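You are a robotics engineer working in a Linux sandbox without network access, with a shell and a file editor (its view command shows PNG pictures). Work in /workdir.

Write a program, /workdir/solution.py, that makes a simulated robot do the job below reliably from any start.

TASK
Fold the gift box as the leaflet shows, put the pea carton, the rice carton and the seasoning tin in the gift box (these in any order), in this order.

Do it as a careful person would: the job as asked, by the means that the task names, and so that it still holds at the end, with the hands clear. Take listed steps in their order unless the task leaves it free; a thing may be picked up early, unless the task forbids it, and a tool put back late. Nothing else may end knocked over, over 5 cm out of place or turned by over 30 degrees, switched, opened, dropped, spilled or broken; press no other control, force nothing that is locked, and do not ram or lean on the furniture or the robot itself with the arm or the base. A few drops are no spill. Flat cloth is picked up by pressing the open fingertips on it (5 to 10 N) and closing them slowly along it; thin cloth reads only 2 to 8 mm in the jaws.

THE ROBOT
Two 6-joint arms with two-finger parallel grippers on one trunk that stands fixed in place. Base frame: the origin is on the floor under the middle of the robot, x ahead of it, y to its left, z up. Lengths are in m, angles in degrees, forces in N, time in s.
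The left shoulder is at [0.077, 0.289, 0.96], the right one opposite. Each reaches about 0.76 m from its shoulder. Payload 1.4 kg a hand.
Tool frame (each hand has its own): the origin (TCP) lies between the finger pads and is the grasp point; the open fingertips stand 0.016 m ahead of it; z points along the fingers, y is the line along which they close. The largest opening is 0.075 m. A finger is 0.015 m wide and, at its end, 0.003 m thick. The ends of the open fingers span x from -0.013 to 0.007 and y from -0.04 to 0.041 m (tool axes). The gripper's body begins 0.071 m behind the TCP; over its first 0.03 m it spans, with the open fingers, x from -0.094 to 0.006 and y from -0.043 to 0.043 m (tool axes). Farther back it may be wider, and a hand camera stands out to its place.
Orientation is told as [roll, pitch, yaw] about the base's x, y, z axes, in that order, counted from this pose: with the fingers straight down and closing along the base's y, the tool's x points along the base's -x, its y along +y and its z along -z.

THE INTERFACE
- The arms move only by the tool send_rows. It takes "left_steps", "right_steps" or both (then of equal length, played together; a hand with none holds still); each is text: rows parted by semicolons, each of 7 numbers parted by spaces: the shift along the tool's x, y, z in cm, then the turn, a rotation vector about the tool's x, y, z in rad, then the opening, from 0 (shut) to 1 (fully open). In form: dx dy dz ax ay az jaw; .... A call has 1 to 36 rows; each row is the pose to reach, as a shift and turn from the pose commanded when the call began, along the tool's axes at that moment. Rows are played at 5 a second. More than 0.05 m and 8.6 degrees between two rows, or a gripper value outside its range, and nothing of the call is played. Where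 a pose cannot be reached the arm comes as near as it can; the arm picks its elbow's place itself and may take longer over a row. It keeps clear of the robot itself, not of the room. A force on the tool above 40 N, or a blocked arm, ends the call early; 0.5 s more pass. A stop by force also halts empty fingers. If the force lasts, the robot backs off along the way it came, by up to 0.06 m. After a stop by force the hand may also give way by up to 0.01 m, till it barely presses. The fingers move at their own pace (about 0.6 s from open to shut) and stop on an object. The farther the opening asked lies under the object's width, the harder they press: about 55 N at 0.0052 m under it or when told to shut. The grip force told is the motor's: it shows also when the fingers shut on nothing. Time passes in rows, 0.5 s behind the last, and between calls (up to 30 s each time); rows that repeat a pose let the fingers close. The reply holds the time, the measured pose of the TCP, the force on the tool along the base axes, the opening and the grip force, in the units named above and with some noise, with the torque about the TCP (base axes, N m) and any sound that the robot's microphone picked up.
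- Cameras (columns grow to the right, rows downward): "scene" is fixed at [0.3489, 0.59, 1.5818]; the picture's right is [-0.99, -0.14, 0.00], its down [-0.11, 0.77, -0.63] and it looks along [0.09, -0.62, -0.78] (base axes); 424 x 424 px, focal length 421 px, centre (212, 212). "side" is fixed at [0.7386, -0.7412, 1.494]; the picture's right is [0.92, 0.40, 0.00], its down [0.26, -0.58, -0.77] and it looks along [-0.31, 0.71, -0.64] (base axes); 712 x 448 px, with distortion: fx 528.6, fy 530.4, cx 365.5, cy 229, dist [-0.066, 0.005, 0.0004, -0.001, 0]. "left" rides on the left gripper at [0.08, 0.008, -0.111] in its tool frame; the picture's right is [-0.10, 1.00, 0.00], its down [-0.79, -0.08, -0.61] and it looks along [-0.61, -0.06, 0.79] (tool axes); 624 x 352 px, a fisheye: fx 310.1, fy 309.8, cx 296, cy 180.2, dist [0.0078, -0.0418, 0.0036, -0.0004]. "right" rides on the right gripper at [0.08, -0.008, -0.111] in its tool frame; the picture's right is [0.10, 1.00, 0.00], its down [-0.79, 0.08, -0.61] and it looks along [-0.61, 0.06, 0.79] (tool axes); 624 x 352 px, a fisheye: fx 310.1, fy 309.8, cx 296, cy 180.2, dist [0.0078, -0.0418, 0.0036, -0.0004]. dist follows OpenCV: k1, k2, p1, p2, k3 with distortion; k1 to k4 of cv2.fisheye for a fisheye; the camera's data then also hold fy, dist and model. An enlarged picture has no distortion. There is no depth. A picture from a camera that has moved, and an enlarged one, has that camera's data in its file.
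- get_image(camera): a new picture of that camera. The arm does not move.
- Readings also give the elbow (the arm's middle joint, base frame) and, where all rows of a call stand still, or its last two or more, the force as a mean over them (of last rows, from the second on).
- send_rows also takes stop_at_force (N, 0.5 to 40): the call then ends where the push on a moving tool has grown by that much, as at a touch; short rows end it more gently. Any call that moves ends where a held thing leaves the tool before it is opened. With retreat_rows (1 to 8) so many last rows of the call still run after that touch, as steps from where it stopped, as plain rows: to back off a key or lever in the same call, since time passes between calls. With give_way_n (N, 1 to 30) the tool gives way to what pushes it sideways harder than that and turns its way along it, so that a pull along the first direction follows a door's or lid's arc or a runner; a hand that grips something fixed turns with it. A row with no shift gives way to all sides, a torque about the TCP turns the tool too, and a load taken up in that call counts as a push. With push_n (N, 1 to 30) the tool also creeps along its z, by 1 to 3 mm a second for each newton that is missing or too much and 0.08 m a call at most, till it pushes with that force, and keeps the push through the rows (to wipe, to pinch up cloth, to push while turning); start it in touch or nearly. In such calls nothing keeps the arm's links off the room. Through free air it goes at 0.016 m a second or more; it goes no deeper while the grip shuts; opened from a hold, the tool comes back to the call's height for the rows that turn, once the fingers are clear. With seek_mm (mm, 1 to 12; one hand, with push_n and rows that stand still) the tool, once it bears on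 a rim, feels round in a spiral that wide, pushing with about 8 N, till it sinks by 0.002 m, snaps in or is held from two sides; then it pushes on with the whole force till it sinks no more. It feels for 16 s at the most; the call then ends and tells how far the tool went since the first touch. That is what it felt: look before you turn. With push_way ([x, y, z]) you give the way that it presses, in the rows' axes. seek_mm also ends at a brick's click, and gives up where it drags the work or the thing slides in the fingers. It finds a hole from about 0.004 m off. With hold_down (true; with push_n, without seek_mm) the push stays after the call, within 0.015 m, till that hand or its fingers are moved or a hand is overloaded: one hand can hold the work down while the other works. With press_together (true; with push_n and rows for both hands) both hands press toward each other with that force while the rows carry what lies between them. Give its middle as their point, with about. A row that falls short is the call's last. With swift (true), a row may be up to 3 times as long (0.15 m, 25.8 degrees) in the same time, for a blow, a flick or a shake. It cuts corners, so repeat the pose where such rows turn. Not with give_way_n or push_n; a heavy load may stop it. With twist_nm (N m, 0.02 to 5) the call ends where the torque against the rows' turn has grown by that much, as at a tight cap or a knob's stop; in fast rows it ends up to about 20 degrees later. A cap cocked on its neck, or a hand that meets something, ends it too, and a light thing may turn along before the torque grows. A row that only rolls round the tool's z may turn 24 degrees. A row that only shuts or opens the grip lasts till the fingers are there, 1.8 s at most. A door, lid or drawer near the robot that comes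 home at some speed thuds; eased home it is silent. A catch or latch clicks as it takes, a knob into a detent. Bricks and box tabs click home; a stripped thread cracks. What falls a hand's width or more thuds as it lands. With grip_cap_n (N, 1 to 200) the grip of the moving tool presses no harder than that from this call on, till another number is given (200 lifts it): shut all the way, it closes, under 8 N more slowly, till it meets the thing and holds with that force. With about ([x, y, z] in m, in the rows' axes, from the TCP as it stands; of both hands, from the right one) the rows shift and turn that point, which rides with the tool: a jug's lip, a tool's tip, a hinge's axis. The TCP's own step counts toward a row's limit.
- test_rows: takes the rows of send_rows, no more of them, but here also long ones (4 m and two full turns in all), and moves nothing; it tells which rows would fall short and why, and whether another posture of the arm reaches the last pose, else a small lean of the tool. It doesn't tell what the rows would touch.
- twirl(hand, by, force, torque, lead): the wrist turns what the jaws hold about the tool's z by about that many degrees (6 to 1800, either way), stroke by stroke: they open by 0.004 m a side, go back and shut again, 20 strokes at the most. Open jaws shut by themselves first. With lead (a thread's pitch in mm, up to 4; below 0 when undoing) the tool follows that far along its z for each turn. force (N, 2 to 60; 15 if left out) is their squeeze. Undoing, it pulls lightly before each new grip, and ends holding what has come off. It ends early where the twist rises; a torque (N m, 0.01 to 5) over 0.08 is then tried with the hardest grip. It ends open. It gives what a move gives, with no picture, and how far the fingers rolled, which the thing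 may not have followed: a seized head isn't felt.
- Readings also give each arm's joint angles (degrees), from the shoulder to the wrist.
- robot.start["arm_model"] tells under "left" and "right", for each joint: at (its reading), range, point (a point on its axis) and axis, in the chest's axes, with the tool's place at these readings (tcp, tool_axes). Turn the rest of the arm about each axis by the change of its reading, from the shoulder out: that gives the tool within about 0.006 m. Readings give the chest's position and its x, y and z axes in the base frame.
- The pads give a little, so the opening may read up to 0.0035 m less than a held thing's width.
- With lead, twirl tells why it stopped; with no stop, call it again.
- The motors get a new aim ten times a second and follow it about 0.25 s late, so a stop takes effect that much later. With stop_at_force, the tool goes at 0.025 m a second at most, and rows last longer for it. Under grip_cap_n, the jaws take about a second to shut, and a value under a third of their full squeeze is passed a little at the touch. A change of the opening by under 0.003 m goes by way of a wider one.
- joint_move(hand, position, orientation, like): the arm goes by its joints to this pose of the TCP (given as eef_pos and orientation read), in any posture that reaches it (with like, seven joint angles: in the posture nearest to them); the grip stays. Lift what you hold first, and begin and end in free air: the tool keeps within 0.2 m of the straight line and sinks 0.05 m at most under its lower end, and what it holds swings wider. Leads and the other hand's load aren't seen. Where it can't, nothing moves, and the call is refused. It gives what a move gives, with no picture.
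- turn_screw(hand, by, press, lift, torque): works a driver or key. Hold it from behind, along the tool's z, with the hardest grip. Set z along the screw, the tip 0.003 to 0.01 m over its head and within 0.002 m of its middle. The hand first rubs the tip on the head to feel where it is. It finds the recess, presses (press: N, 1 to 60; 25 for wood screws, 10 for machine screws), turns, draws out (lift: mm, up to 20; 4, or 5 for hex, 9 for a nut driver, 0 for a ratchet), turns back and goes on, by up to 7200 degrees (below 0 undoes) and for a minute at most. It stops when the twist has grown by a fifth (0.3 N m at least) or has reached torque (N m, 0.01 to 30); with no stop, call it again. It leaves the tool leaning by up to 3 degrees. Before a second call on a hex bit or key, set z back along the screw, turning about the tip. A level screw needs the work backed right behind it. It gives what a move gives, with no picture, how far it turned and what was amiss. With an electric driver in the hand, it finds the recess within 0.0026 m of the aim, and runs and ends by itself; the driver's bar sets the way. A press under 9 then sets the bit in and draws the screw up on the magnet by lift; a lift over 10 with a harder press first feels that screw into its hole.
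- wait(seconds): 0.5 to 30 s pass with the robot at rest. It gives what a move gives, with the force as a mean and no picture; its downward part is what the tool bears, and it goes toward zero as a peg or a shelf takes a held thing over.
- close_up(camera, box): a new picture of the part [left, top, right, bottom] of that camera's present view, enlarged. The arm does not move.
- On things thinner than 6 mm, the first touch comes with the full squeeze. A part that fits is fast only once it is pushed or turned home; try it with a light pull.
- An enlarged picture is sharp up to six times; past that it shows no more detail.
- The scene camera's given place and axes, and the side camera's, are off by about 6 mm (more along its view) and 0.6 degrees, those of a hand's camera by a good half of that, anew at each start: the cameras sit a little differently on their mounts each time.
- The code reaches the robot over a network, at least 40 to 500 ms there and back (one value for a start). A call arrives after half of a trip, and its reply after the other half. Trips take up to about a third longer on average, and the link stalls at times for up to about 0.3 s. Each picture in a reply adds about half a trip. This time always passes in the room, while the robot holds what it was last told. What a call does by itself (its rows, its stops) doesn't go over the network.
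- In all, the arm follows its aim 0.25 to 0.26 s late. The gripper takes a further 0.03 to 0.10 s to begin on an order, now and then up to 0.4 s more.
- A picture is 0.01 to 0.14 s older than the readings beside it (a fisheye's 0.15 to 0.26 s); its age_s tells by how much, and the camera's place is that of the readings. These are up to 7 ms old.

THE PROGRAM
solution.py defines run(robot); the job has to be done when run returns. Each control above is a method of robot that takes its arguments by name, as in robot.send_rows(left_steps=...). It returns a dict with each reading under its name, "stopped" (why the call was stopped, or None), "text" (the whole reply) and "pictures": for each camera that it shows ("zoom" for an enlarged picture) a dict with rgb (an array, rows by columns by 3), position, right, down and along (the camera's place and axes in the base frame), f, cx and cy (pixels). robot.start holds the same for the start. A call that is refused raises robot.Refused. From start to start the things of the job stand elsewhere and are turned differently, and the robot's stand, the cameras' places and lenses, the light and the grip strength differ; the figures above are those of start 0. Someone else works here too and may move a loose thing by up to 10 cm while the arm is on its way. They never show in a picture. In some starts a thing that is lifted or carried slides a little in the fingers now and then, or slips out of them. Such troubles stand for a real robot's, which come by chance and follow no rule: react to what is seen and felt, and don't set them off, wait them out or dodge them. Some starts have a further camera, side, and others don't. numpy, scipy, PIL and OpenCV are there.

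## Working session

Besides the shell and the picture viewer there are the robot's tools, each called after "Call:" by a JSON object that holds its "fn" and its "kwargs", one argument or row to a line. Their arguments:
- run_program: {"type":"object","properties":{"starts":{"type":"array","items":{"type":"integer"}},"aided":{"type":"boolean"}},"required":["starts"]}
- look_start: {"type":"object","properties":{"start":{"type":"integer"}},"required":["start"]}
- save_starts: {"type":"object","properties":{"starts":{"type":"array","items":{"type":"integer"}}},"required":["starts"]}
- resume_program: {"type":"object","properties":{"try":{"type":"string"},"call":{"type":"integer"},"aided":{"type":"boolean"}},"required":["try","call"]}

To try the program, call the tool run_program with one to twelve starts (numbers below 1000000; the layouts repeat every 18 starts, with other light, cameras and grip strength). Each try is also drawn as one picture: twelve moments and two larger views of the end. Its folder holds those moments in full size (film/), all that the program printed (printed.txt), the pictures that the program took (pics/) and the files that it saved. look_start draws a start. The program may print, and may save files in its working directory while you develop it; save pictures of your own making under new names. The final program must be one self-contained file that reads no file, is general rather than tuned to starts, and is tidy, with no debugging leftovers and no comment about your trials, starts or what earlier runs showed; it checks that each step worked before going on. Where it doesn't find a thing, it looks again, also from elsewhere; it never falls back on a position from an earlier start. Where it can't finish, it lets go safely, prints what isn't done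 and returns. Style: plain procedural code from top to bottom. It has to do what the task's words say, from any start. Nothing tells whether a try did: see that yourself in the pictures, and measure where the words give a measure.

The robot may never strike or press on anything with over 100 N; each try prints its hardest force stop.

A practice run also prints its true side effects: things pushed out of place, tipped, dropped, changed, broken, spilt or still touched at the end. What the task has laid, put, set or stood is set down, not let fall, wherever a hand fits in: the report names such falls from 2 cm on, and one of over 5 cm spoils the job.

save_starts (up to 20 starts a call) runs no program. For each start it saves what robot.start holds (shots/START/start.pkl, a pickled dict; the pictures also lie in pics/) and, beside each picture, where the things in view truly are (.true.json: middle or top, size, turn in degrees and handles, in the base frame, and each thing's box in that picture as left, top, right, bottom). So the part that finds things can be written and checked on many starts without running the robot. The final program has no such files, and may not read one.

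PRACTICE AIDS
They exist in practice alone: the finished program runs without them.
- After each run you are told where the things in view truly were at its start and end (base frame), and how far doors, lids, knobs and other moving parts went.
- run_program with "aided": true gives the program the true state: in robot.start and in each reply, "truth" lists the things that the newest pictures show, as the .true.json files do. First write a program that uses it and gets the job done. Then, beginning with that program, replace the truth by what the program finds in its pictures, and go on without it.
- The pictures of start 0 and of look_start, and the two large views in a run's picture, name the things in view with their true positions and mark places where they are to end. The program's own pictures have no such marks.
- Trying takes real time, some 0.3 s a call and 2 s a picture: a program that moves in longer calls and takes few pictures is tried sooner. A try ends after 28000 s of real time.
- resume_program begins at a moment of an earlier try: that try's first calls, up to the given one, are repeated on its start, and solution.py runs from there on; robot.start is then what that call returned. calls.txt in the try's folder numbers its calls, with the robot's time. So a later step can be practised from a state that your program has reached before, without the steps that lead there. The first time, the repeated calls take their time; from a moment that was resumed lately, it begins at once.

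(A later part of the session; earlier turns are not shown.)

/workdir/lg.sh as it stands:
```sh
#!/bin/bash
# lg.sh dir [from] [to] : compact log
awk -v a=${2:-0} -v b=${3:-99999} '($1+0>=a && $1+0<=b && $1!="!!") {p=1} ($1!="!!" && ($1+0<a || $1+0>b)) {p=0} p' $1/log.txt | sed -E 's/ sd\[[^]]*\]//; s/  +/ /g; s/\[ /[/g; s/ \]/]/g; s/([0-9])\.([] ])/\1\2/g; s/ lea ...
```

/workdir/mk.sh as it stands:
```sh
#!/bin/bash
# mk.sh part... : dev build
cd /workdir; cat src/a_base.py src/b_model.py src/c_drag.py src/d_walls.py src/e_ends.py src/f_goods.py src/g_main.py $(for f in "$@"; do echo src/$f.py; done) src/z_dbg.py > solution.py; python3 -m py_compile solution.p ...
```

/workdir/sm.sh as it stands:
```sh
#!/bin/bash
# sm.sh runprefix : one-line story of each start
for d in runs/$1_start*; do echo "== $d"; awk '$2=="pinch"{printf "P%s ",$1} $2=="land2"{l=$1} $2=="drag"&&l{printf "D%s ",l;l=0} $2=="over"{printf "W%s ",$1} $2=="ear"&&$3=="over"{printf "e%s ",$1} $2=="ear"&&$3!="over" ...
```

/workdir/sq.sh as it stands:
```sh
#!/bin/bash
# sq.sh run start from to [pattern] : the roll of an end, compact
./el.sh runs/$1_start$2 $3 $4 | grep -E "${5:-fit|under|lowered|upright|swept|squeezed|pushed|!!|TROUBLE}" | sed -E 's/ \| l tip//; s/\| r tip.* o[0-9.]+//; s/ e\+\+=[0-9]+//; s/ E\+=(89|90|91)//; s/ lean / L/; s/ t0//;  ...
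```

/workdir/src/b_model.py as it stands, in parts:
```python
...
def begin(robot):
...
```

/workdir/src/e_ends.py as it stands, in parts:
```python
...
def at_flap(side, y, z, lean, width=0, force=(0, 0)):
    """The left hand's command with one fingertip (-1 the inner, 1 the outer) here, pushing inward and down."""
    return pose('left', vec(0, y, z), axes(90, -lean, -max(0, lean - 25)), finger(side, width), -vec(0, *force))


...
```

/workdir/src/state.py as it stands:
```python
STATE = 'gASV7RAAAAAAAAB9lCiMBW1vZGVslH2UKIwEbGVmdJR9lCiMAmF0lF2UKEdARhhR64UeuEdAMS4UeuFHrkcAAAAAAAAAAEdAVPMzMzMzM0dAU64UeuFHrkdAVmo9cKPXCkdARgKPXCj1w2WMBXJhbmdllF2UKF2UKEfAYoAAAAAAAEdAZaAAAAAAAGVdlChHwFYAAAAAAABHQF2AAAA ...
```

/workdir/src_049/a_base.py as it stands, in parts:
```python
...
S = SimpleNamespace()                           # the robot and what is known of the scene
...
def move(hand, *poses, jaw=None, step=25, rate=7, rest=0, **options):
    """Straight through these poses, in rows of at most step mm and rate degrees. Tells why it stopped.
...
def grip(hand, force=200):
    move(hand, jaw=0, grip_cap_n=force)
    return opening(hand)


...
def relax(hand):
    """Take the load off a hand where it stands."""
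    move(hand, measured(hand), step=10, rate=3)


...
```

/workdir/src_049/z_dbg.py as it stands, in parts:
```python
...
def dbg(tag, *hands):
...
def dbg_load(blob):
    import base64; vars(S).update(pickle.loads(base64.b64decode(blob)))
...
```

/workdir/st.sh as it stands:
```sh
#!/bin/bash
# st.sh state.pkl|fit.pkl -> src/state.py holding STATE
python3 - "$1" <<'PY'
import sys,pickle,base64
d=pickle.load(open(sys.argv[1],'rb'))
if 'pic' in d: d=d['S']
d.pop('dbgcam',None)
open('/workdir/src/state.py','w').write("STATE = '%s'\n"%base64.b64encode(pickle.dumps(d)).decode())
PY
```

```bash
cd /workdir && cat src/d_walls.py src/f_goods.py src/g_main.py src/z_dbg.py src/x6.py
```

```text
# ---------------------------------------------------------------- the long walls

def pinch(hand, edge, closing, side, tilt=42, cap=16, load=25):
    """Crease a flat panel: one finger pins the card behind its hinge, the other draws its edge up."""
    R = axes(closing, -2.3 * side)
    outward = side * axes(closing)[:, 1]
    point = edge + outward * (6 - OPEN / 2) + UP * CARD / 2
    spread(hand)
    land(hand, point, R, load, finger(-side, 0.25 * OPEN))
    width = grip(hand, cap)
    dbg('pinch', hand)
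    if width > 50:
        T, pin = in_box(hand), finger(-side, width)
        move(hand, *[pose(hand, apply(T, pin), rotmat(np.cross(outward, UP) * lean) @ T[:3, :3], pin,
                          -3 * outward - load * UP) for lean in np.arange(6, tilt + 1, 6)], rate=8.5)
        dbg('   tilt', hand)
    spread(hand)
    move(hand, measured(hand), shift(z=40) @ measured(hand) @ shift(z=-30), step=15)


def wall_axes(s, lean):
    """Jaws across a long wall, the hand leaning this far toward the middle of the box."""
    return axes(180, -s * lean)


def along_wall():
    """The place along the walls where the left arm works most freely."""
    return np.clip(max(325, S.table_edge + 45) - S.box[0, 3], -50, 70)


def look_at_wall(s, *guesses):
    """Measure the box from over a low wall, or from its middle, where a high one is not seen edge on."""
    spot = vec(s * 60, along_wall(), 95) if guesses[0] < 45 else vec(0, along_wall(), 115)
    spread('left')
    sight('left', spot, wall_axes(s, 0), {('wall', s): 8, ('wall', -s): 2}, [{('wall', s): angle} for angle in guesses])
    return S.angles['wall', s]


def fold_wall(hand, s, peak):
    """Take a partly raised wall between the jaws, bend it far inward and hold it there till the crease has set."""
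    angle, depth = S.angles['wall', s], 16
    first, radius = max(angle, 45), WALL - depth
    hinge = vec(s * HALF_WIDTH, along_wall(), CARD / 2)
    on_wall = lambda a, r: hinge + r * vec(s * cos(a), 0, sin(a))
    bent = lambda a: pose(hand, on_wall(a, radius), wall_axes(s, a - 90), force=-UP * np.interp(a, [45, 90, 138, 156], [0, 3, 8, 24]))
    edge, R, at = on_wall(angle, WALL), wall_axes(s, first - 90), TIP + vec(0, -s * 7, -depth)
    travel(hand, pose(hand, edge, R, at + UP * 60))
    arrive(hand, pose(hand, edge, R, at + UP * (depth + 10)), jaw=30)
    move(hand, pose(hand, edge, R, at), step=8)
    dbg('astride', hand)
    move(hand, bent(first), jaw=0, step=5, rest=3, grip_cap_n=200)
    dbg('gripped', hand)
    if not 1 < opening(hand) < 6:
        raise Trouble('the left hand missed the wall')
    angles = np.linspace(first, peak, int((peak - first) / 5) + 2)
    move(hand, *map(bent, angles), rate=8.5)
    dbg('over', hand)
    wait(7)
    dbg('held', hand)
    move(hand, *map(bent, np.linspace(peak, sprung(peak), 12)), rate=8.5)
    spread(hand, 30)
    move(hand, measured(hand) @ shift(z=-50))
    S.angles['wall', s] = sprung(peak)
    for e in SIDES:
        S.angles['ear', s, e] = np.interp(peak, [140, 153], [0, -20])


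def sprung(peak):
    """The angle to which a crease springs back after it was held at this one."""
    return 0.57 * peak


def lay_lengthwise():
    """Bring the box to point away from the robot, so that the hand can lean far across it."""
    for _ in range(6):
        goal = level_frame(*S.turning_spot, 180 * round(heading(S.box) / 180))
        if np.linalg.norm(goal[:2, 3] - S.box[:2, 3]) < 30 and abs(wrap(heading(goal) - heading(S.box))) < 15:
            if abs(wrap(heading(S.box))) > 90:
                swap_ends()
            return
        if max(S.angles['wall', s] for s in SIDES) > 60:
            carry(goal)
        else:
            drag('left', goal)
        spread('left')
        sight('left', vec(0, 0, 150), S.box[:3, :3].T @ spin('z', -60) @ DOWN)
    raise Trouble('the blank does not slide into place')


def raise_wall(s, peak):
    guesses = [S.angles['wall', s], 25, 55]
    for _ in range(7):
        lay_lengthwise()
        angle = look_at_wall(s, *guesses)
        if angle > 70:
            return
        if angle < 14:
            pinch('left', vec(s * (HALF_WIDTH + WALL * cos(angle)), along_wall(), 0), 180, -s)
            guesses = [20, 5, 35]
        else:
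            fold_wall('left', s, peak)
            guesses = [sprung(peak), 55, 25]
    raise Trouble('a long wall does not stay up')


# ---------------------------------------------------------------- the goods and how they look

PEAS, RICE, TIN = GOODS = ('pea carton', 'rice carton', 'seasoning tin')
TALL = 44
WIDTH = {PEAS: 44, RICE: 44, TIN: 50}
TINTS = {PEAS: (-0.45, -0.1), RICE: (0, -0.48), TIN: (-0.15, 0.27), 'card': (0.56, 0.23), 'wood': (0, 0)}


def corners(name):
    """The corners of a thing, from its middle; a carton's length lies along X."""
    ring = [(25 * cos(a), 25 * sin(a)) for a in range(0, 360, 15)] if name == TIN else rectangle(-47.5, 47.5, -22, 22)
    return np.array([(x, y, side * TALL / 2) for x, y in ring for side in SIDES])


def shadow(picture, points):
    """The pixels that a convex body with these corners covers."""
    uv = np.clip(pixels(picture, apply(inv(picture['pose']), points)), -2000, 2000)
    hull = cv2.convexHull(np.round(16 * uv).astype(np.int32))
    return cv2.fillConvexPoly(np.zeros(picture['rgb'].shape[:2], np.uint8), hull, 1, shift=4).view(bool)


def grow(mask, reach):
    return cv2.dilate(mask.astype(np.uint8), np.ones((2 * reach + 1,) * 2, np.uint8)).view(bool)


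def sort_pixels(hand):
    """A new picture, placed where the hand truly is, with a mask for each colour and one for what is hidden."""
    picture = photograph(hand)
    picture['pose'] = actual(hand) @ inv(measured(hand)) @ picture['pose']
    own = [[(6, 36 * s, 19), (6, 43 * s, 19), (6, 66 * s, -56), (6, 50 * s, -85), (-70, 35 * s, -62)] for s in SIDES]
    own.append([(8, y, z) for y in (-52, 0, 52) for z in (-62, -95)])
    hidden = grow(np.any([shadow(picture, apply(actual(hand), part)) for part in own], 0)
                  | (picture['smooth'].max(-1) < 16), 5)
    tints = tint(picture['smooth']) - WOOD
    nearest = np.argmin([np.linalg.norm(tints - colour, axis=-1) for colour in TINTS.values()], 0)
    return dict(picture, hidden=hidden, **{name: (nearest == k) & ~hidden for k, name in enumerate(TINTS)})


def blobs(mask):
    """The larger patches of a mask, each filled out to its convex hull; the largest first."""
    clean = solid(mask)
    count, labels, stats, _ = cv2.connectedComponentsWithStats(grow(clean, 2).astype(np.uint8))
    return [cv2.fillConvexPoly(np.zeros_like(clean), cv2.convexHull(cv2.findNonZero(clean * (labels == k))), 1).view(bool)
            for k in 1 + np.argsort(-stats[1:, cv2.CC_STAT_AREA])[:6] if stats[k, cv2.CC_STAT_AREA] > 250]


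def fit_good(picture, name, blob, unknown):
    """The pose in which a thing's outline best matches a patch of its colour, and how well (1 at best)."""
    level = S.table + 7 + TALL / 2
    x, y = np.meshgrid(np.arange(S.table_edge + 15, 800, 6), np.arange(-550, 450, 6))
    uv = pixels(picture, apply(inv(picture['pose']), np.dstack([x, y, 0 * x + level])))
    miss = np.linalg.norm(uv - np.mean(np.nonzero(blob), 1)[::-1], axis=-1)
    if miss.min() > 8:
        return None, 0
    gain, points = np.where(blob, 1, np.where(unknown, 0, -1)).astype(np.int8), corners(name)
    place = lambda v: frame(spin('z', v[3]), v[:3])
    score = lambda v: gain[shadow(picture, apply(place(v), points))].sum() / blob.sum() - 0.01 * ((v[2] - level) / 8) ** 2
    toward = vec(x.flat[miss.argmin()], y.flat[miss.argmin()], level) - picture['pose'][:3, 3]
    v = max([np.r_[picture['pose'][:3, 3] + toward, yaw] for yaw in range(0, 180, 15)], key=score)
    best, ways = score(v), np.vstack([np.eye(4)[[0, 1, 3]], np.r_[toward / np.linalg.norm(toward), 0]])
    for step in (12, 6, 3, 1.5, 0.7):
        for _ in range(6):
            better = max([v + step * side * way for way in ways for side in SIDES], key=score)
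            if score(better) <= best:
                break
            v, best = better, score(better)
    covered = shadow(picture, apply(place(v), points))
    overlap = (covered & blob).sum()
    return place(v), min(overlap / ((covered & ~unknown) | blob).sum(), 1.5 * overlap / (covered.sum() + 1))


def find_goods(names):
    """Look for these things with the right hand's camera. Tells which of them it made out."""
    picture = sort_pixels('right')
    patches = {name: blobs(picture[name]) for name in (PEAS, RICE)}
    cartons = np.any([picture['hidden']] + [found[0] for found in patches.values() if found], 0)
    patches[TIN] = blobs(picture[TIN] & ~grow(cartons, 2))
    seen = []
    for name in names:
        unknown = cartons | picture['card']
        place, match = max([fit_good(picture, name, blob, unknown) for blob in patches[name]],
                           key=lambda fit: fit[1], default=(None, 0))
        dbg_good(picture, name, place, match)
        if match > 0.78:
            S.goods[name] = place
            seen.append(name)
    return seen


def survey_goods(names):
    """Look from one place after another till these things are found. Tells which were."""
    spread('right')
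    missing = set(names)
    for x, y, height, yaw in ((310, -170, 240, 0), (410, -170, 200, 0), (330, -330, 220, 0), (330, 0, 190, 20),
                              (420, -300, 200, 70), (340, 60, 170, 100)):
        if missing:
            travel('right', frame(spin('z', yaw) @ DOWN, (x, y, S.table + height)))
            calibrate_mount('right')
            missing -= set(find_goods(missing))
    return set(names) - missing


# ---------------------------------------------------------------- packing

SLOTS = {PEAS: -58, RICE: 58, TIN: 0}           # along the box; the cartons lie across it
PADS = TIP - vec(3, 0, 6)                       # the point of the tool that comes to a thing's middle


def clear_pose(x, y, direction):
    """The pose of the box, from this y on leftward, that keeps it off the goods and their board."""
    reach = np.abs(np.vstack([apply(T, np.c_[outline, 0 * outline[:, 0]]) for T, outline in panels(S.angles)])).max(0)
    for y in range(y, 300, 5):
        T = level_frame(x, y, direction)
        spots = [apply(inv(T), good[:3, 3]) for good in S.goods.values()]
        if all(np.linalg.norm(np.maximum(np.abs(spot) - (HALF_WIDTH, reach[1], 99), 0)) > 100 for spot in spots):
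            break
    return T


def slot(name):
    return S.box @ shift(0, SLOTS[name], CARD + TALL / 2)


def around(middle, closing, lean, pitch, at=PADS):
    """The command that has the right hand's jaws round a thing with this middle."""
    return command('right', middle @ frame(axes(closing, lean, pitch), UP * 0.4 * abs(lean)) @ shift(*-at))


def plan_transfer(name):
    """The most upright way to take a thing and set it down level: closing directions for both, lean and pitch."""
    def easiest(middle, closings, lean, pitch):
        poses = [around(middle, closing, lean, pitch) for closing in closings]
        return max(zip([room('right', T, T @ shift(z=-75), shift(z=90) @ T) for T in poses], closings))

    if name == TIN:
        takes, sets, leans = range(0, 360, 45), (0, 30, 150, 180, 210, 330), [0]
    else:
        takes, sets, leans = (90, 270), (90, 270), (0, 8, -8, 16, -16, 24, -24)
    pitches = {pitch: easiest(slot(name), sets, 0, pitch) for pitch in (0, -10, 10, -20, -30, -40)}
    for lean, pitch in sorted([(lean, pitch) for lean in leans for pitch in pitches if pitches[pitch][0] > 6],
                              key=lambda tilt: 2 * abs(tilt[0]) + abs(tilt[1])):
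        space, closing = easiest(S.goods[name], takes, lean, pitch)
        if space > 6:
            return closing, pitches[pitch][1], lean, pitch
    raise Trouble('the %s is out of reach' % name)


def take_good(name):
    """Grip a thing and lift it. Tells how to turn the hand over the box, where the thing sits in it, and where it was."""
    hand = 'right'
    spread(hand)
    for _ in range(4):
        expected = S.goods[name]
        closing, set_closing, lean, pitch = plan_transfer(name)
        dbg('plan %s %s' % (name, (closing, set_closing, lean, pitch)))
        travel(hand, around(expected, closing, lean, pitch) @ shift(z=-85))
        if not find_goods([name]):
            if not survey_goods([name]):
                break
            continue
        change = inv(expected) @ S.goods[name]
        twist = 0 if name == TIN else wrap(heading(change) - 90, 180)
        middle = S.goods[name] = expected @ frame(spin('z', twist), change[:3, 3])
        if np.linalg.norm(change[:2, 3]) > 25 or abs(twist) > 15:
            continue
        T = around(middle, closing, lean, pitch)
        arrive(hand, T @ shift(z=-45), jaw=WIDTH[name] + 16 if inside(name) else OPEN)
        move(hand, S.aim[hand] @ shift(z=45), step=12)
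        at = apply(inv(actual(hand)), middle[:3, 3]) * (1, 0, 1)
        dbg('astride %s' % at, hand)
        if abs(at[2] - PADS[2]) < 16 and abs(grip(hand, 45) - WIDTH[name]) < 8:
            dbg('gripped', hand)
            origin = measured(hand)
            rise(hand, 90)
            return set_closing, pitch, at, origin
        spread(hand, min(OPEN, WIDTH[name] + 20))
        move(hand, measured(hand) @ shift(z=-85))
        spread(hand)
    raise Trouble('the %s could not be gripped' % name)


def check_hold(name):
    if abs(opening('right') - WIDTH[name]) > 8:
        raise Trouble('the %s slipped out of the fingers' % name)


def lower(name, goal):
    """Lower the held thing to where the hand has this command. Tells whether it got there, and then lets go."""
    hand = 'right'
    arrive(hand, shift(z=70) @ goal)
    move(hand, shift(z=-50) @ S.aim[hand])
    move(hand, shift(z=-27) @ S.aim[hand], step=7, rest=1)
    height = measured(hand)[2, 3] - goal[2, 3]
    dbg('down %.1f' % height, hand)
    check_hold(name)
    if height < 25:
        relax(hand)
        spread(hand, opening(hand) + 10)
    rise(hand, 100)
    return height < 25


def view_box(distance=190, along=0):
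    """Measure the box with the right hand pointing at its middle from above."""
    ways = [axes(closing, 0, pitch) for pitch in (0, -10, -20) for closing in (90, 270)]
    spot = lambda R: vec(0, along, 25) - distance * R[:, 2]
    R = max(ways, key=lambda R: min(8, room('right', pose('right', spot(R), R))))
    spread('right')
    sight('right', spot(R), R)


def pack(name):
    """Set a thing in its place in the box; if that fails, set it back where it was."""
    hand = 'right'
    view_box()
    closing, pitch, at, origin = take_good(name)
    held = frame(axes(closing, 0, pitch).T, at)
    try:
        for _ in range(3):
            expected = S.box
            check_hold(name)
            travel(hand, shift(z=100) @ around(slot(name), closing, 0, pitch, at))
            check_hold(name)
            picture = photograph(hand)
            picture['smooth'][grow(shadow(picture, apply(measured(hand) @ held, corners(name))), 12)] = np.nan
            seen = look(hand, picture=picture) or find_box(hand, picture=picture)
            if seen and apart(expected, S.box) < 30 and lower(name, around(slot(name), closing, 0, pitch, at)):
                S.goods[name] = slot(name)
                return
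        raise Trouble('the %s does not go into the box' % name)
    except (Trouble, S.robot.Refused):
        check_hold(name)
        travel(hand, shift(z=90) @ origin)
        lower(name, origin)
        raise


def inside(name):
    """Whether a thing was last seen within the walls, give or take what the camera can tell."""
    spread_out = np.abs(apply(inv(S.box) @ S.goods[name], corners(name))).max(0)
    return spread_out[0] < HALF_WIDTH + 16 and spread_out[1] < EAR_HINGE + 12


def check_packed():
    """Which things are seen lying in the box."""
    packed = set()
    for distance, along in ((190, 0), (150, -40), (150, 40)):
        if packed != set(GOODS):
            view_box(distance, along)
            packed |= set(filter(inside, find_goods(set(GOODS) - packed)))
    return packed


# ---------------------------------------------------------------- the job

def back_off():
    """Let go and lift both hands clear."""
    S.holding = False
    for hand in HANDS:
        relax(hand)
        spread(hand, np.clip(opening(hand) + 12, 30, OPEN))
        if measured(hand)[2, 3] < S.table + 150:
            move(hand, S.aim[hand] @ shift(z=-50), shift(z=50) @ S.aim[hand] @ shift(z=-50))
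    for hand in HANDS:
        park(hand)


def attempt(step, *arguments, tries=4):
    """Do a step; where it fails, back off and begin it again."""
    for tries_left in reversed(range(tries)):
        try:
            return step(*arguments)
        except (Trouble, S.robot.Refused) as trouble:
            dbg('TROUBLE %s: %s' % (step.__name__, trouble), *HANDS)
            back_off()
            if not tries_left:
                raise


def fold_box():
    attempt(survey_table)
    calibrate_mount('right')
    survey_goods(GOODS)
    park('right')
    S.bench = clear_pose(max(345, S.table_edge + 70), 235, 88)
    dbg('bench %s' % S.bench[:2, 3])
    attempt(raise_wall, 1, 156)
    attempt(raise_wall, -1, 140)
    dbg_save()
    for _ in SIDES:
        swap_ends()
        release()
        attempt(fold_ears)
        dbg_save()
    attempt(close_end)
    dbg_save()
    release()
    swap_ends()
    attempt(close_end)
    S.folded = True
    release()
    dbg_save()


def pack_box():
    survey_goods(GOODS)
    park('right')
    attempt(carry, clear_pose(max(350, S.table_edge + 120), 70, 145))
    park('left')
    dbg_save()
    for _ in range(4):
        for name in GOODS:
            if name not in S.packed and (name in S.goods or survey_goods([name])):
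                try:
                    attempt(pack, name, tries=2)
                except (Trouble, S.robot.Refused):
                    continue
        S.packed = attempt(check_packed)
        dbg('packed %s' % S.packed, 'right')
        if len(S.packed) == len(GOODS):
            return
    raise Trouble('not everything could be put in the box')


def run(robot):
    begin(robot)
    try:
        fold_box()
        pack_box()
        park('right')
    except (Trouble, robot.Refused) as trouble:
        dbg('GAVE UP %s' % trouble)
        back_off()
        undone = ['the folding of the box'] * (not S.folded) + ['the ' + name for name in GOODS if name not in S.packed]
        print('Stopped: %s. Not done: %s.' % (trouble, ', '.join(undone)))


import re, pickle
np.set_printoptions(precision=1, suppress=True, linewidth=200)
LOG = open('log.txt', 'w'); LOG2 = open('moves.txt', 'w'); LAST = {}; TR = {}; SEEN = set(); CNT = [0]
def dbg_reply(r):
    if r.get('truth'):
        SEEN.clear()
        for t in r['truth']: TR[t['name']] = t; SEEN.add(t['name'])
    if 'left_eef_pos' in r and r is not S.robot.start:
        CNT[0] += 1
        for h in HANDS:
            if not hasattr(S, 'aim'): break
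            if h in LAST and np.abs(LAST[h] - np.r_[measured(h)[:3, 3], opening(h)]).max() < 0.6: continue
            LAST[h] = np.r_[measured(h)[:3, 3], opening(h)]
            D = S.aim[h][:3, 3] - measured(h)[:3, 3]
            print('%5.1f %s at %s rpy %s aim-at %s rot %s F %s M %s o%.1f g%.0f q %s' % (r['time_s'], h[0], measured(h)[:3, 3], vec(*r[h + '_orientation']), D, rotvec(S.aim[h][:3, :3] @ measured(h)[:3, :3].T), vec(*r[h + '_contact_force']), r[h + '_wrist_torque'], opening(h), r[h + '_finger_force'], vec(*r[h + '_joint angles'])[JOINTS].round()), file=LOG2, flush=True)
        ex = [l[:130] for l in r['text'].split('\n') if not re.match(r'(left|right|chest|time|stops)[_ ]', l) and 'as much as was asked' not in l and l.strip()]
        for l in r['text'].split('\n'):
            if 'as much as was asked' in l: print('      ', l[:200], file=LOG2)
        if ex: print('   !!', ex, file=LOG, flush=True)
def true_angles():
    if 'gift box' not in TR or not hasattr(S, 'box'): return {}
    b = TR['gift box']; flip = 1 if abs(wrap(b['yaw'] - heading(S.box))) < 90 else -1
    out = {}
    for n, t in TR.items():
        if 'now' not in t or not n.startswith('gift box '): continue
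        w = n.split()[2:]; e = flip * (1 if 'right' in w else -1); s = flip * (1 if 'front' in w else -1)
        k = ('ear', s, e) if 'ear' in w else ('end', e) if 'outer' in w else ('top', e) if 'top' in w else ('inner', e) if 'inner' in w else ('wall', s)
        out[k] = (t['now'], n in SEEN)
    return out
def nm(k): return k[0][0].replace('e', 'E' if k[0] == 'end' else 'e') + ''.join('+' if v > 0 else '-' for v in k[1:])
def dbg(tag, *hands):
    s = '%4.0f %s' % (S.reply['time_s'], tag)
    for h in hands:
        T = in_box(h); y = T[:3, 1]
        s += ' | %s tip %s lean %.1f F %s o%.1f g%.0f' % (h[0], apply(T, TIP), np.degrees(np.arcsin(y[2])), (S.box[:3, :3].T @ S.reply[h + '_contact_force']).round(), opening(h), S.reply[h + '_finger_force'])
    if hands and 'gift box' in TR:
        b = TR['gift box']; s += ' | box %s h%.0f t%s ' % ([round(v * 1000) for v in b['centre']], wrap(b['yaw'] - heading(S.box), 180) + heading(S.box), b['tilt'])
        s += ' '.join('%s%s%.0f' % (nm(k), '=' if seen else '?', v) for k, (v, seen) in sorted(true_angles().items()) if abs(v) > 1.5)
    print(s, file=LOG, flush=True)
NF = [0]
def dbg_fit(pic, fit, loose):
    NF[0] += 1; t = true_angles()
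    pickle.dump(dict(pic={k: v for k, v in pic.items() if k != 'smooth'}, S={k: v for k, v in vars(S).items() if k != 'robot' and k != 'reply'}, reply={k: v for k, v in S.reply.items() if k != 'pictures'}, loose=loose, truth=t, fit=fit), open('fit%03d.pkl' % NF[0], 'wb'))
    if fit is None: return dbg('fit%d none' % NF[0])
    dbg('fit%d %d/%.3f d%s sd%s ' % (NF[0], fit.matched, fit.misfit, fit.change[:6], fit.doubt[:3]) + ' '.join('%s %.0f~%.0f(%s)' % (nm(k), fit.angles[k], d, '%.0f' % t[k][0] if k in t else '') for k, d in zip(loose, fit.doubt[6:])))
def dbg_snap(name, cam, P=None, r=200):
    if P is None: p = S.robot.get_image(camera=cam); dbg_reply(p); p = p['pictures'][cam]
    else:
        if cam not in S.__dict__.setdefault('dbgcam', {}) or cam in HANDS: S.dbgcam[cam] = {k: v for k, v in prepare(cam, S.robot.get_image(camera=cam)['pictures'][cam]).items() if k != 'smooth'}
        pic = S.dbgcam[cam]; Q = apply(inv(pic['pose']), P); uv = pixels(pic, Q); w = pic['f'] * r / Q[2]; H, W = pic['rgb'].shape[:2]
        p = S.robot.close_up(camera=cam, box=[int(max(0, uv[0] - w)), int(max(0, uv[1] - w)), int(min(W, uv[0] + w)), int(min(H, uv[1] + w))]); dbg_reply(p); p = p['pictures']['zoom']
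    NF[0] += 1; cv2.imwrite('s%03d_%s.png' % (NF[0], name), p['rgb'][:, :, ::-1])
def dbg_true_box(want):
    b = TR['gift box']; S.box = level_frame(b['centre'][0] * 1000, b['centre'][1] * 1000, wrap(b['yaw'] - want, 180) + want)
def dbg_save():
    NF[0] += 1; dbg('SAVE state%03d' % NF[0])
    pickle.dump({k: v for k, v in vars(S).items() if k not in ('robot', 'reply', 'dbgcam')}, open('state%03d.pkl' % NF[0], 'wb'))
def dbg_load(blob):
    import base64; vars(S).update(pickle.loads(base64.b64decode(blob)))
def dbg_good(pic, name, place, match):
    NF[0] += 1; t = TR.get(name)
    s = 'good%d %s match %.2f' % (NF[0], name[:4], match)
    if place is not None:
        s += ' at %s yaw %.0f' % (place[:3, 3], heading(place) - 90)
        if t: s += ' err %s %.0f%s' % (place[:3, 3] - 1000 * vec(*t['centre']), wrap(heading(place) - 90 - t['yaw'], 180), '' if name in SEEN else '?')
    dbg(s)
    im = pic['rgb'][:, :, ::-1].copy(); im[pic['hidden']] //= 2
    for mask, col in ((pic[name], (255, 0, 0)), (None if place is None else shadow(pic, apply(place, corners(name))), (255, 0, 255))):
        if mask is not None: cv2.drawContours(im, cv2.findContours(mask.astype(np.uint8), cv2.RETR_LIST, cv2.CHAIN_APPROX_NONE)[0], -1, col, 1)
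    cv2.putText(im, '%.2f' % match, (5, 340), 0, 0.7, (0, 255, 255), 2); cv2.imwrite('g%03d.png' % NF[0], im)
    pickle.dump(dict(pic={k: v for k, v in pic.items() if k in ('rgb', 'position', 'right', 'down', 'along', 'f', 'fy', 'cx', 'cy', 'dist', 'model')}, S={k: v for k, v in vars(S).items() if k not in ('robot', 'reply', 'dbgcam')}, reply={k: v for k, v in S.reply.items() if k != 'pictures'}, name=name, truth=t), open('good%03d.pkl' % NF[0], 'wb'))


def run(robot):
    begin(robot); dbg_load(STATE); hand = 'left'
    S.aim['left'] = measured('left')
    sight('left', vec(-30, 125, 130), axes(90), {('end', 1): 5, ('top', 1): 5, ('inner', 1): 5}, [{('end', 1): 50, ('top', 1): 45, ('inner', 1): 55}])
    catch_flap()
    sweep((78, 61, 16, 50, 2, 4), (78, 58, 14, 40, 3, 4), (77, 48, 8, 36, 4, 4), (80, 35, 0, 36, 4, 3), (83, 25, 0, 32, 3, 2))
    height = 12
    sweep((87, height + 4, 0, 32, 1, 2), (91, height, 0, 26, 0, 2))
    width = grip(hand); dbg('squeezed', hand)
    S.box = S.box @ shift(y=apply(in_box(hand), TIP)[1] - (HALF_LENGTH + 1.5 - width / 2))
    dbg_save()
    dbg(repr(S.reply.get('stopped')))
    for c in (9, 9, 9):
        move(hand, jaw=c); dbg('jaw %s' % c, hand)
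    move(hand, at_flap(-1, 109.5, height, 0, force=(0, 14)), step=5, rest=2); dbg('pushed', hand)
```

```bash
cd /workdir && ./sm.sh 052 | cut -c1-400; cat el.sh; ./sq.sh 052 32 0 2000 "under|upright|swept|squeezed|pushed|open|top|!!|TROUBLE" | tail -60
```

```text
== runs/052_start18
D15 D35 D52 D67 D82 P100 W120 P149 L W168 S183 C183 C204 C222 
  [ 240 TROUBLE fold_ears: the box does not stay where it is put ] C244 C262 C281 
  [ 299 TROUBLE fold_ears: the box does not stay where it is put ] C303 C321 C339 
  [ 357 TROUBLE fold_ears: the box does not stay where it is put ] C361 ge406 ge435 S442 C448 ge501 ge528 S536 U547 Q <heard: click, click']> T S582 C589 U629 Q 
  [ 646 TROUBLE close_end: the jaws are not round the double wall ] C662 U696 <stopped in row 5 (left hand): the held thing left the tool; > Q Q Q <heard: click, click']> T S755 C760 S774 G782 down-7.3 G802 down-1.1 G821 down-8.4 packed {'seasoning tin', 'pea carton', 'rice carton'} | r tip [-62.5  
== runs/052_start21
D18 D44 P68 W89 P120 W141 S157 C157 ge210 ge240 S249 C256 ge313 ge344 S352 U365 Q <heard: click, click']> T S406 C413 U459 Q 
  [ 477 TROUBLE close_end: the jaws are not round the double wall ] Q Q <heard: click, click']> T S554 C559 S576 G586 down-5.3 G609 down-5.1 G631 down7.0 packed {'pea carton', 'rice carton', 'seasoning tin'} | r tip [-61.6  
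== runs/052_start25
D18 D41 P62 P82 L W103 P134 W154 S170 C170 ge222 ge252 S261 C267 ge324 ge353 S362 U374 Q 
  [ 392 TROUBLE close_end: the jaws are not round the double wall ] U428 Q <heard: click, click']> T S468 C475 U520 Q <heard: click, click']> T S566 C573 S592 G601 down1.0 G623 down-3.7 G645 R R R L down-4.0 packed {'pea carton', 'rice carton', 'seasoning tin'} | r tip [-66.3  
== runs/052_start27
D20 D44 P68 P88 W109 P140 W160 S176 C176 ge230 ge260 S269 C276 ge333 ge363 S372 U384 Q 
  [ 403 TROUBLE close_end: the jaws are not round the double wall ] Q <heard: click, click']> T S469 C477 U522 Q Q <heard: click, click']> T S572 C580 S596 G606 down-6.1 G629 down1.5 G652 down-5.3 packed {'rice carton', 'seasoning tin', 'pea carton'} | r tip [-66.3  
== runs/052_start28
D13 D34 P54 P73 W92 P122 W141 S156 C156 ge206 ge235 S243 C249 ge303 ge332 S339 U351 Q Q <heard: click, click']> T S397 C404 U446 Q <heard: click, click']> T S494 C498 S515 G523 down-3.2 G543 down-0.6 G564 down30.7 down30.9 down32.3 down-0.4 
  [ 596 TROUBLE pack: the seasoning tin does not go into the box ] G627 down31.3 down-4.0 packed {'seasoning tin', 'rice carton', 'pea carton'} | r tip [-36.2 -
== runs/052_start29
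D15 D36 <stopped in row 1 (left hand): the force on the tool passed i> P52 P71 L W91 P120 W140 S155 C155 ge204 ge233 S241 C247 ge300 ge328 S336 U348 <stopped in row 1 (left hand): the held thing left the tool; > Q Q <heard: click, click']> T S388 C394 U435 <stopped in row 11 (left hand): the held thing left the tool;> <stopped in row 2 (left hand): the held thing left the tool; > Q Q <heard: click
== runs/052_start30
D15 D41 P64 W86 P117 L W138 S153 C153 ge206 ge237 S246 C253 ge310 ge340 S349 U361 Q Q Q Q <heard: click, click']> T S428 C435 U481 Q Q <heard: click, click']> T S530 C534 S553 G562 down-6.4 G584 down-2.5 G607 down6.6 packed {'seasoning tin', 'rice carton', 'pea carton'} | r tip [-60.8  
== runs/052_start31
D20 D47 P73 W95 P127 L W148 S164 C164 ge218 ge249 S258 C265 ge322 ge353 S361 U374 Q <heard: click, click']> T S415 C423 U468 Q Q <heard: click, click']> T S518 C526 S543 G553 down-2.8 G576 down-6.8 G599 down-8.0 packed {'pea carton', 'rice carton', 'seasoning tin'} | r tip [-30.   
== runs/052_start32
D17 D41 D59 P82 L W103 C119 P149 W168 S184 C184 ge234 ge264 S272 C278 ge332 ge361 S369 U381 Q 
  [ 398 TROUBLE close_end: the jaws are not round the double wall ] C414 Q Q Q Q Q Q Q Q Q 
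  [ 573 TROUBLE close_end: the tabs of an end wall have not clicked home ] <stopped in row 13 (left hand): the held thing left the tool;> Q Q Q Q Q Q Q Q Q 
  [ 733 TROUBLE close_end: the tabs of an end wall have not clicked home ] <stopped in row 4 (left hand): the held thing left the tool; > Q 
  [ 771 TROUBLE close_end: the jaws are not round the double wall ] 
  [ 780 GAVE UP the jaws are not round the double wall] 
== runs/052_start33
D27 D58 D83 P113 D130 P156 L W180 P216 W240 S257 C257 ge322 ge356 S366 C375 ge443 ge477 S487 U503 Q <heard: click, click']> T S550 C559 U615 Q 
  [ 636 TROUBLE close_end: the jaws are not round the double wall ] Q <heard: click, click']> T S725 C735 S756 G769 down-4.6 G798 down-4.1 G838 down-5.2 packed {'pea carton', 'rice carton', 'seasoning tin'} | r tip [-67.2  
== runs/052_start34
D14 D38 D57 D75 P98 D114 P136 P153 L W172 C188 P219 W239 S254 C254 ge306 ge336 S344 C351 ge407 ge436 S444 U456 Q Q Q <heard: click, click']> T S510 C518 U562 Q 
  [ 580 TROUBLE close_end: the jaws are not round the double wall ] U615 
  [ 622 TROUBLE close_end: the end flap does not come upright ] U657 
  [ 663 TROUBLE close_end: the end flap does not come upright ] U699 
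  [ 706 TROUBLE close_end: the end flap does not come upright ] 
  [ 717 GAVE UP the end flap does not come upright] 
== runs/052_start35
D14 D34 P55 L W75 P104 C111 W140 S155 C155 ge206 ge236 S244 C251 ge306 ge335 S343 U355 Q Q <heard: click, click']> T S396 C403 U446 Q <heard: click, click']> T S491 C495 S510 G520 down-5.5 G540 down-6.2 G561 down-2.6 packed {'rice carton', 'seasoning tin', 'pea carton'} | r tip [-30.7  
#!/bin/bash
# el.sh dir from to : log of the end closing, short
W=400 ./lg.sh $1 $2 $3 | sed -E 's/ \| box \[[^]]*\] h[-0-9]*//; s/ [ew][-+]+\?[-0-9]+//g; s/ [Eite]-[-+]?[=?][-0-9]+//g; s/ e\+-=[0-9]+//; s/ g[0-9]+//g' | cut -c1-${W:-170}
 543 swept [-0 95 28] F [-0 1 2] o32 E 88 i 87 t 63 w-=82 w 91
 544 swept [-1 101 13] F [-2 -1 2] o26 i 98 t 62 w-=83 w 91
 546 squeezed [-1 107 13] F [-2 -0 1] o8 t1 i 114 t 66 w-=84 w 91
 548 pushed [-1 111 9] F [1 -1 18] o9 i 113 t 67 w-=84 w 91
 553 swept [-0 103 11] F [-1 -0 4] o26 i 97 t 64 w-=83 w 91
 554 squeezed [-0 109 11] F [-0 -0 6] o8 i 111 t 70 w-=84 w 91
 557 pushed [-0 112 9] F [0 -0 22] o9 i 110 t 70 w-=84 w 91
 562 swept [-0 104 13] F [0 0 0] o25 i 94 t 69 w-=84 w 91
 563 squeezed [-0 109 13] F [-1 1 -0] o8 t1 i 110 t 70 w-=84 w 91
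 565 pushed [-1 113 10] F [1 -1 16] o9 i 110 t 70 w-=84 w 91
 569 open [-0 113 12] F [-1 -0 2] o30 i 103 t 67 w-=84 w 91
 573 TROUBLE close_end: the tabs of an end wall have not clicked home [-33 120 135] F [2 1
 605 upright [-1 88 54] L-32 F [0 7 0] o60 i 63 t 49 w-=82 w 91
 606 swept [-0 88 47] L-22 F [-1 2 -0] o60 E 82 i 63 t 49 w-=82 w 91
 !! ['stopped in row 13 (left hand): the held thing left the tool; the commanded pose is n
 609 swept [0 99 31] F [-1 -1 0] o32 E 88 i 104 t 46 w-=82 w 91
 612 swept [0 103 17] F [-1 -0 4] o26 i 111 t 52 w-=82 w 91
 613 squeezed [1 107 17] F [0 -1 5] o8 i 122 t 57 w-=83 w 91
 615 pushed [0 111 14] F [2 -0 22] o8 i 120 t 60 w-=83 w 91
 620 swept [1 102 16] F [1 0 7] o25 i 105 t 55 w-=83 w 91
 621 squeezed [1 108 17] F [0 -0 8] o8 i 119 t 61 w-=83 w 91
 624 pushed [0 112 14] F [1 -0 25] o9 i 118 t 62 w-=83 w 91
 629 swept [1 103 17] F [-0 0 1] o26 i 108 t 54 w-=83 w 91
 630 squeezed [1 109 17] F [-0 -0 4] o8 i 120 t 59 w-=83 w 91
 633 pushed [0 112 15] F [0 -2 19] o8 i 119 t 60 w-=83 w 91
 637 open [1 111 18] F [-1 -1 0] o30 i 108 t 57 w-=83 w 91
 649 upright [-3 83 57] L-34 F [0 5 -1] o60 i 71 t 34 w-=81 w 91
 650 swept [-2 85 49] L-22 F [0 2 2] o60 E 88 i 72 t 34 w-=82 w 91
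 654 swept [-1 94 27] F [1 2 2] o32 E 88 i 100 t 52 w-=82 w 91
 655 swept [-2 101 14] F [1 -2 -0] o26 i 108 t 51 w-=82 w 91
 656 squeezed [-2 107 14] F [-2 -1 3] o8 i 122 t 58 w-=83 w 91
 659 pushed [-3 112 11] F [1 1 21] o8 i 120 t 60 w-=83 w 91
 664 swept [-1 102 14] F [1 1 5] o26 i 105 t 54 w-=83 w 91
 665 squeezed [-0 109 14] F [-0 -0 6] o8 i 120 t 59 w-=83 w 91
 668 pushed [-1 112 11] F [1 -1 24] o8 i 119 t 61 w-=83 w 91
 673 swept [-0 104 15] F [-1 -0 -1] o26 i 106 t 53 w-=83 w 91
 679 squeezed [-0 110 15] F [0 0 0] o8 i 120 t 60 w-=83 w 91
 681 pushed [-1 112 12] F [1 -1 18] o8 i 119 t 61 w-=83 w 91
 686 open [0 111 15] F [-0 -1 2] o29 i 110 t 56 w-=83 w 91
 697 upright [-1 81 57] L-34 F [0 6 0] o60 i 71 t 34 w-=82 w 91
 699 swept [-1 85 49] L-22 F [0 4 1] o59 i 71 t 34 w-=82 w 91
 702 swept [-0 95 26] F [0 2 2] o32 E 88 i 98 t 52 w-=82 w 91
 704 swept [-1 101 14] F [-0 0 2] o26 i 108 t 51 w-=82 w 91
 705 squeezed [-1 108 13] F [2 -0 2] o8 t1 i 122 t 58 w-=83 w 91
 707 pushed [-2 111 8] F [0 0 19] o9 i 119 t 60 w-=83 w 91
 712 swept [-1 104 11] F [2 1 2] o26 i 106 t 54 w-=82 w 91
 714 squeezed [0 108 11] F [0 -0 3] o8 i 121 t 59 w-=83 w 91
 716 pushed [-1 112 8] F [1 1 22] o8 i 119 t 60 w-=83 w 91
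 722 swept [-0 105 13] F [-1 0 -1] o25 t1 i 105 t 55 w-=83 w 91
 723 squeezed [0 110 13] F [1 2 0] o8 t1 i 118 t 61 w-=84 w 91
 725 pushed [-0 112 9] F [3 0 17] o8 i 118 t 61 w-=83 w 91
 730 open [0 113 11] F [-0 0 2] o30 i 112 t 57 w-=83 w 91
 733 TROUBLE close_end: the tabs of an end wall have not clicked home [-30 115 128] F [2 1
 764 upright [1 92 51] L-31 F [-0 7 0] o60 E 74 i 72 t 33 w-=82 w 91
 !! ['stopped in row 4 (left hand): the held thing left the tool; the commanded pose is no
 765 swept [4 93 47] L-25 F [-1 1 -1] o59 E 62 i 71 t 34 w-=82 w 91
 768 swept [4 83 35] L-5 F [-1 3 5] o49 E 81 i 116 t -4 w-=85 w 91
 770 swept [4 87 34] L-4 F [-2 0 11] o49 E 80 i 116 t -4 w-=85 w 91
 771 squeezed [4 87 34] L-4 F [-1 -0 11] o49 E 80 i 116 t -4 w-=85 w 91
 771 TROUBLE close_end: the jaws are not round the double wall [4 87 34] L-4 F [-1 -0 11] 
```

```bash
cd /workdir && for s in 18 21 27 28 29 30 31 33 35; do echo "== $s"; ./sq.sh 052 $s 0 2000 "squeezed|pushed|click|top " | sed -E 's/ w-=.*//; s/ F \[[^]]* (-?[0-9]+)\]/ F\1/; s/\[-?[0-9]+ /[/; s/squeezed/Q/; s/pushed/P/; s/^ *[0-9]+ //' | tr '\n' '|' | cut -c1-520; echo; done
```

```text
== 18
Q [109 19] F6 o8 i 110 t 70| !! ['click, click']|P [109 6] F18 o9 i 98 t 83|top [108 54] F18 o70 i 93 t 87|Q [110 44] L2 F20 o0 E 88 i 5 t 93|Q [121 23] L2 F0 o9 i 111 t 69|P [109 21] F28 o8 i 111 t 69|Q [108 8] F1 o8 i 112 t 69|P [110 6] F21 o9 i 108 t 72|Q [109 13] F-0 o8 i 105 t 75| !! ['click, click']|P [110 11] F18 o9 i 101 t 80|top [108 59] F25 o69 i 90 t 90|

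== 21
Q [106 18] F4 o8 i 111 t 69| !! ['click, click']|P [110 14] F22 o9 i 100 t 80|top [106 53] F18 o70 i 92 t 87|Q [111 45] L2 F25 o0 E 86 t 98|Q [105 19] F7 o17 i 82 t 82|Q [109 10] F1 o8 i 112 t 68| !! ['click, click']|P [110 5] F20 o9 i 101 t 80|top [106 53] F18 o70 i 91 t 89|

== 27
Q [102 16] F7 o18 i 80 t 84|Q [108 12] F2 o8 i 111 t 69| !! ['click, click']|P [111 9] F17 o9 i 101 t 80|top [107 55] F20 o70 i 92 t 87|Q [104 18] F6 o16 i 86 t 80|Q [109 11] F4 o8 i 112 t 68| !! ['click, click']|P [111 7] F20 o9 i 101 t 80|top [107 52] F18 o70 i 92 t 88|

== 28
Q [106 16] F4 o8 i 110 t 70|P [109 13] F22 o8 i 110 t 70|Q [109 8] F1 o8 i 111 t 69| !! ['click, click']|P [110 4] F18 o9 i 101 t 80|top [106 54] F20 o70 i 92 t 87|Q [107 17] F6 o8 i 110 t 70| !! ['click, click']|P [110 7] F16 o9 i 101 t 80|top [106 51] F17 o69 i 92 t 87|

== 29
Q [102 30] F0 o17 i 75 t 87|Q [110 10] F5 o8 i 110 t 71| !! ['click, click']|P [111 3] F18 o9 i 99 t 81|top [107 54] F18 o70 i 90 t 89|Q [105 31] F1 o15 i 78 t 85|Q [110 9] F5 o8 i 110 t 70| !! ['click, click']|P [110 5] F19 o9 i 101 t 80|top [107 52] F18 o70 i 90 t 90|

== 30
Q [109 21] F7 o14 i 66 t 93|Q [106 12] F4 o16 i 80 t 83|Q [107 14] F0 o14 t1 i 89 t 77|Q [113 15] F2 o8 t6 i 112 t 68| !! ['click, click']|P [111 5] F18 o9 i 101 t 80|top [103 42] L-2 F10 o70 i 98 t 81|Q [106 19] F8 o16 i 80 t 83|Q [109 11] F4 o8 i 112 t 68| !! ['click, click']|P [111 -4] F14 o9 i 98 t 83|top [105 45] F13 o70 i 93 t 86|

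== 31
Q [108 16] F4 o8 i 110 t 70| !! ['click, click']|P [110 7] F17 o9 i 99 t 82|top [107 56] F20 o69 i 89 t 90|Q [105 19] F5 o16 i 83 t 81|Q [110 11] F2 o8 i 112 t 68| !! ['click, click']|P [110 8] F21 o9 i 100 t 80|top [105 51] F17 o70 i 90 t 89|

== 33
Q [107 14] F5 o8 i 110 t 70| !! ['click, click']|P [111 3] F12 o9 i 98 t 82|top [107 53] F17 o70 i 91 t 88|Q [110 44] L2 F22 o0 E 88 i 8 t 92|Q [110 16] F4 o8 i 110 t 70| !! ['click, click']|P [112 3] F17 o9 i 97 t 83|top [107 54] F21 o70 i 92 t 87|

== 35
Q [103 17] F6 o17 i 84 t 80|Q [109 11] F3 o8 i 110 t 70| !! ['click, click']|P [111 2] F16 o9 i 100 t 81|top [107 51] F17 o69 i 94 t 85|Q [108 14] F3 o8 i 111 t 70| !! ['click, click']|P [110 6] F18 o9 i 100 t 80|top [107 51] F17 o70 i 92 t 87|
```

```bash
cd /workdir && ./st.sh runs/054_start32/state002.pkl && cat > src/x6.py <<'EOF'


def run(robot):
    begin(robot); dbg_load(STATE); hand = 'left'
    height = 12
    dbg('start', hand)
    for cap in (12, 8, 5):
        move(hand, at_flap(-1, 103, height + 2, 0, 15), jaw=15, grip_cap_n=200); dbg('eased', hand)
        grip(hand, cap); dbg('grip %d' % cap, hand)
        for f in (14, 22, 30):
            move(hand, at_flap(-1, 109.5, height, 0, force=(0, f)), step=5, rest=2); dbg('pushed %d' % f, hand)
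            if S.clicks: break
        relax(hand)
        if S.clicks: break
EOF
./mk.sh state x6
```

```text
(no output)
```

Call:
{"fn": "resume_program", "kwargs": {
  "try": "054_start32",
  "call": 301,
  "aided": true
}}

```text
start 32: the program ran to its end; ended at 490 s after 18 calls; force stops 0; side effects: gift is still touched; gift front is still touched; gift left side is still touched; gift left inner is still touched; picture: runs/055_start32/film.png
truly, at the start (base frame, m): gift box middle [0.41, 0.142, 0.741], turned -94.0 degrees; pea carton middle [0.53, -0.313, 0.772], turned -153.0 degrees; gift box inside top [0.414, 0.142, 0.743], turned -94.0 degrees; rice carton middle [0.492, -0.238, 0.772], turned -153.0 degrees; seasoning tin middle [0.615, -0.223, 0.772], turned 117.0 degrees; gift box right front ear middle [0.306, 0.008, 0.741], turned to 0.0 degrees (shut 90.0, open 0.0); gift box front wall middle [0.314, 0.149, 0.741], turned to 0.0 degrees (shut 90.0, open 0.0); gift box right outer wall middle [0.401, 0.003, 0.741], turned to 0.0 degrees (shut 90.0, open 0.0); gift box right wall top middle [0.399, -0.027, 0.741], turned to 0.0 degrees (shut 90.0, open 0.0); gift box right inner wall middle [0.397, -0.056, 0.741], turned to 0.0 degrees (shut 90.0, open 0.0); gift box left front ear middle [0.325, 0.289, 0.741], turned to 0.0 degrees (shut 90.0, open 0.0); gift box right back ear middle [0.495, -0.004, 0.741], turned to 0.0 degrees (shut 90.0, open 0.0); gift box back wall middle [0.505, 0.136, 0.741], turned to 0.0 degrees (shut 90.0, open 0.0); gift box left outer wall middle [0.419, 0.282, 0.741], turned to 0.0 degrees (shut 90.0, open 0.0); gift box left wall top middle [0.421, 0.312, 0.741], turned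 to 0.0 degrees (shut 90.0, open 0.0); gift box left inner wall middle [0.423, 0.341, 0.741], turned to 0.0 degrees (shut 90.0, open 0.0)
truly, at the end (base frame, m): gift box middle [0.355, 0.236, 0.742], turned -94.0 degrees; pea carton middle [0.53, -0.313, 0.772], turned -153.0 degrees; gift box inside top [0.359, 0.235, 0.743], turned -94.0 degrees; rice carton middle [0.492, -0.238, 0.772], turned -153.0 degrees; seasoning tin middle [0.615, -0.223, 0.772], turned 117.0 degrees; gift box left outer wall middle [0.363, 0.349, 0.768], turned to 89.7 degrees (shut 90.0, open 0.0); gift box left inner wall middle [0.363, 0.342, 0.77], turned to 102.8 degrees (shut 90.0, open 0.0); gift box left wall top middle [0.363, 0.345, 0.795], turned to 77.5 degrees (shut 90.0, open 0.0); gift box left back ear middle [0.401, 0.343, 0.766], turned to 89.6 degrees (shut 90.0, open 0.0); gift box left front ear middle [0.322, 0.348, 0.77], turned to 90.0 degrees (shut 90.0, open 0.0); gift box right front ear middle [0.307, 0.128, 0.77], turned to 89.2 degrees (shut 90.0, open 0.0); gift box front wall middle [0.284, 0.24, 0.768], turned to 84.0 degrees (shut 90.0, open 0.0); gift box right outer wall middle [0.346, 0.096, 0.742], turned to 0.5 degrees (shut 90.0, open 0.0); gift box right back ear middle [0.386, 0.121, 0.766], turned to 86.0 degrees (shut 90.0, open 0.0); gift box back wall middle [0.424, 0.231, 0.768], turned to 90.7 degrees (shut 90.0, open 0.0); gift box right wall top middle [0.344, 0.066, 0.742], turned to 1.1 degrees (shut 90.0, open 0.0)
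truly, parts that move: gift box right front ear turns from 90 (shut) to 0 (open) degrees: 0 at the start, 0 to 89.3 on the way, 89.2 at the end; gift box front wall turns from 90 (shut) to 0 (open) degrees: 0 at the start, 0 to 84.8 on the way, 84 at the end; gift box right outer wall turns from 90 (shut) to 0 (open) degrees: 0 at the start, 0 to 0.5 on the way, 0.5 at the end; gift box right wall top turns from 90 (shut) to 0 (open) degrees: 0 at the start, 0 to 1.2 on the way, 1.1 at the end; gift box right inner wall turns from 90 (shut) to 0 (open) degrees: 0 at the start, 0 to 1.1 on the way, 1.1 at the end; gift box left front ear turns from 90 (shut) to 0 (open) degrees: 0 at the start, 0 to 96 on the way, 90 at the end; gift box right back ear turns from 90 (shut) to 0 (open) degrees: 0 at the start, 0 to 86.1 on the way, 86 at the end; gift box back wall turns from 90 (shut) to 0 (open) degrees: 0 at the start, 0 to 90.8 on the way, 90.7 at the end
```

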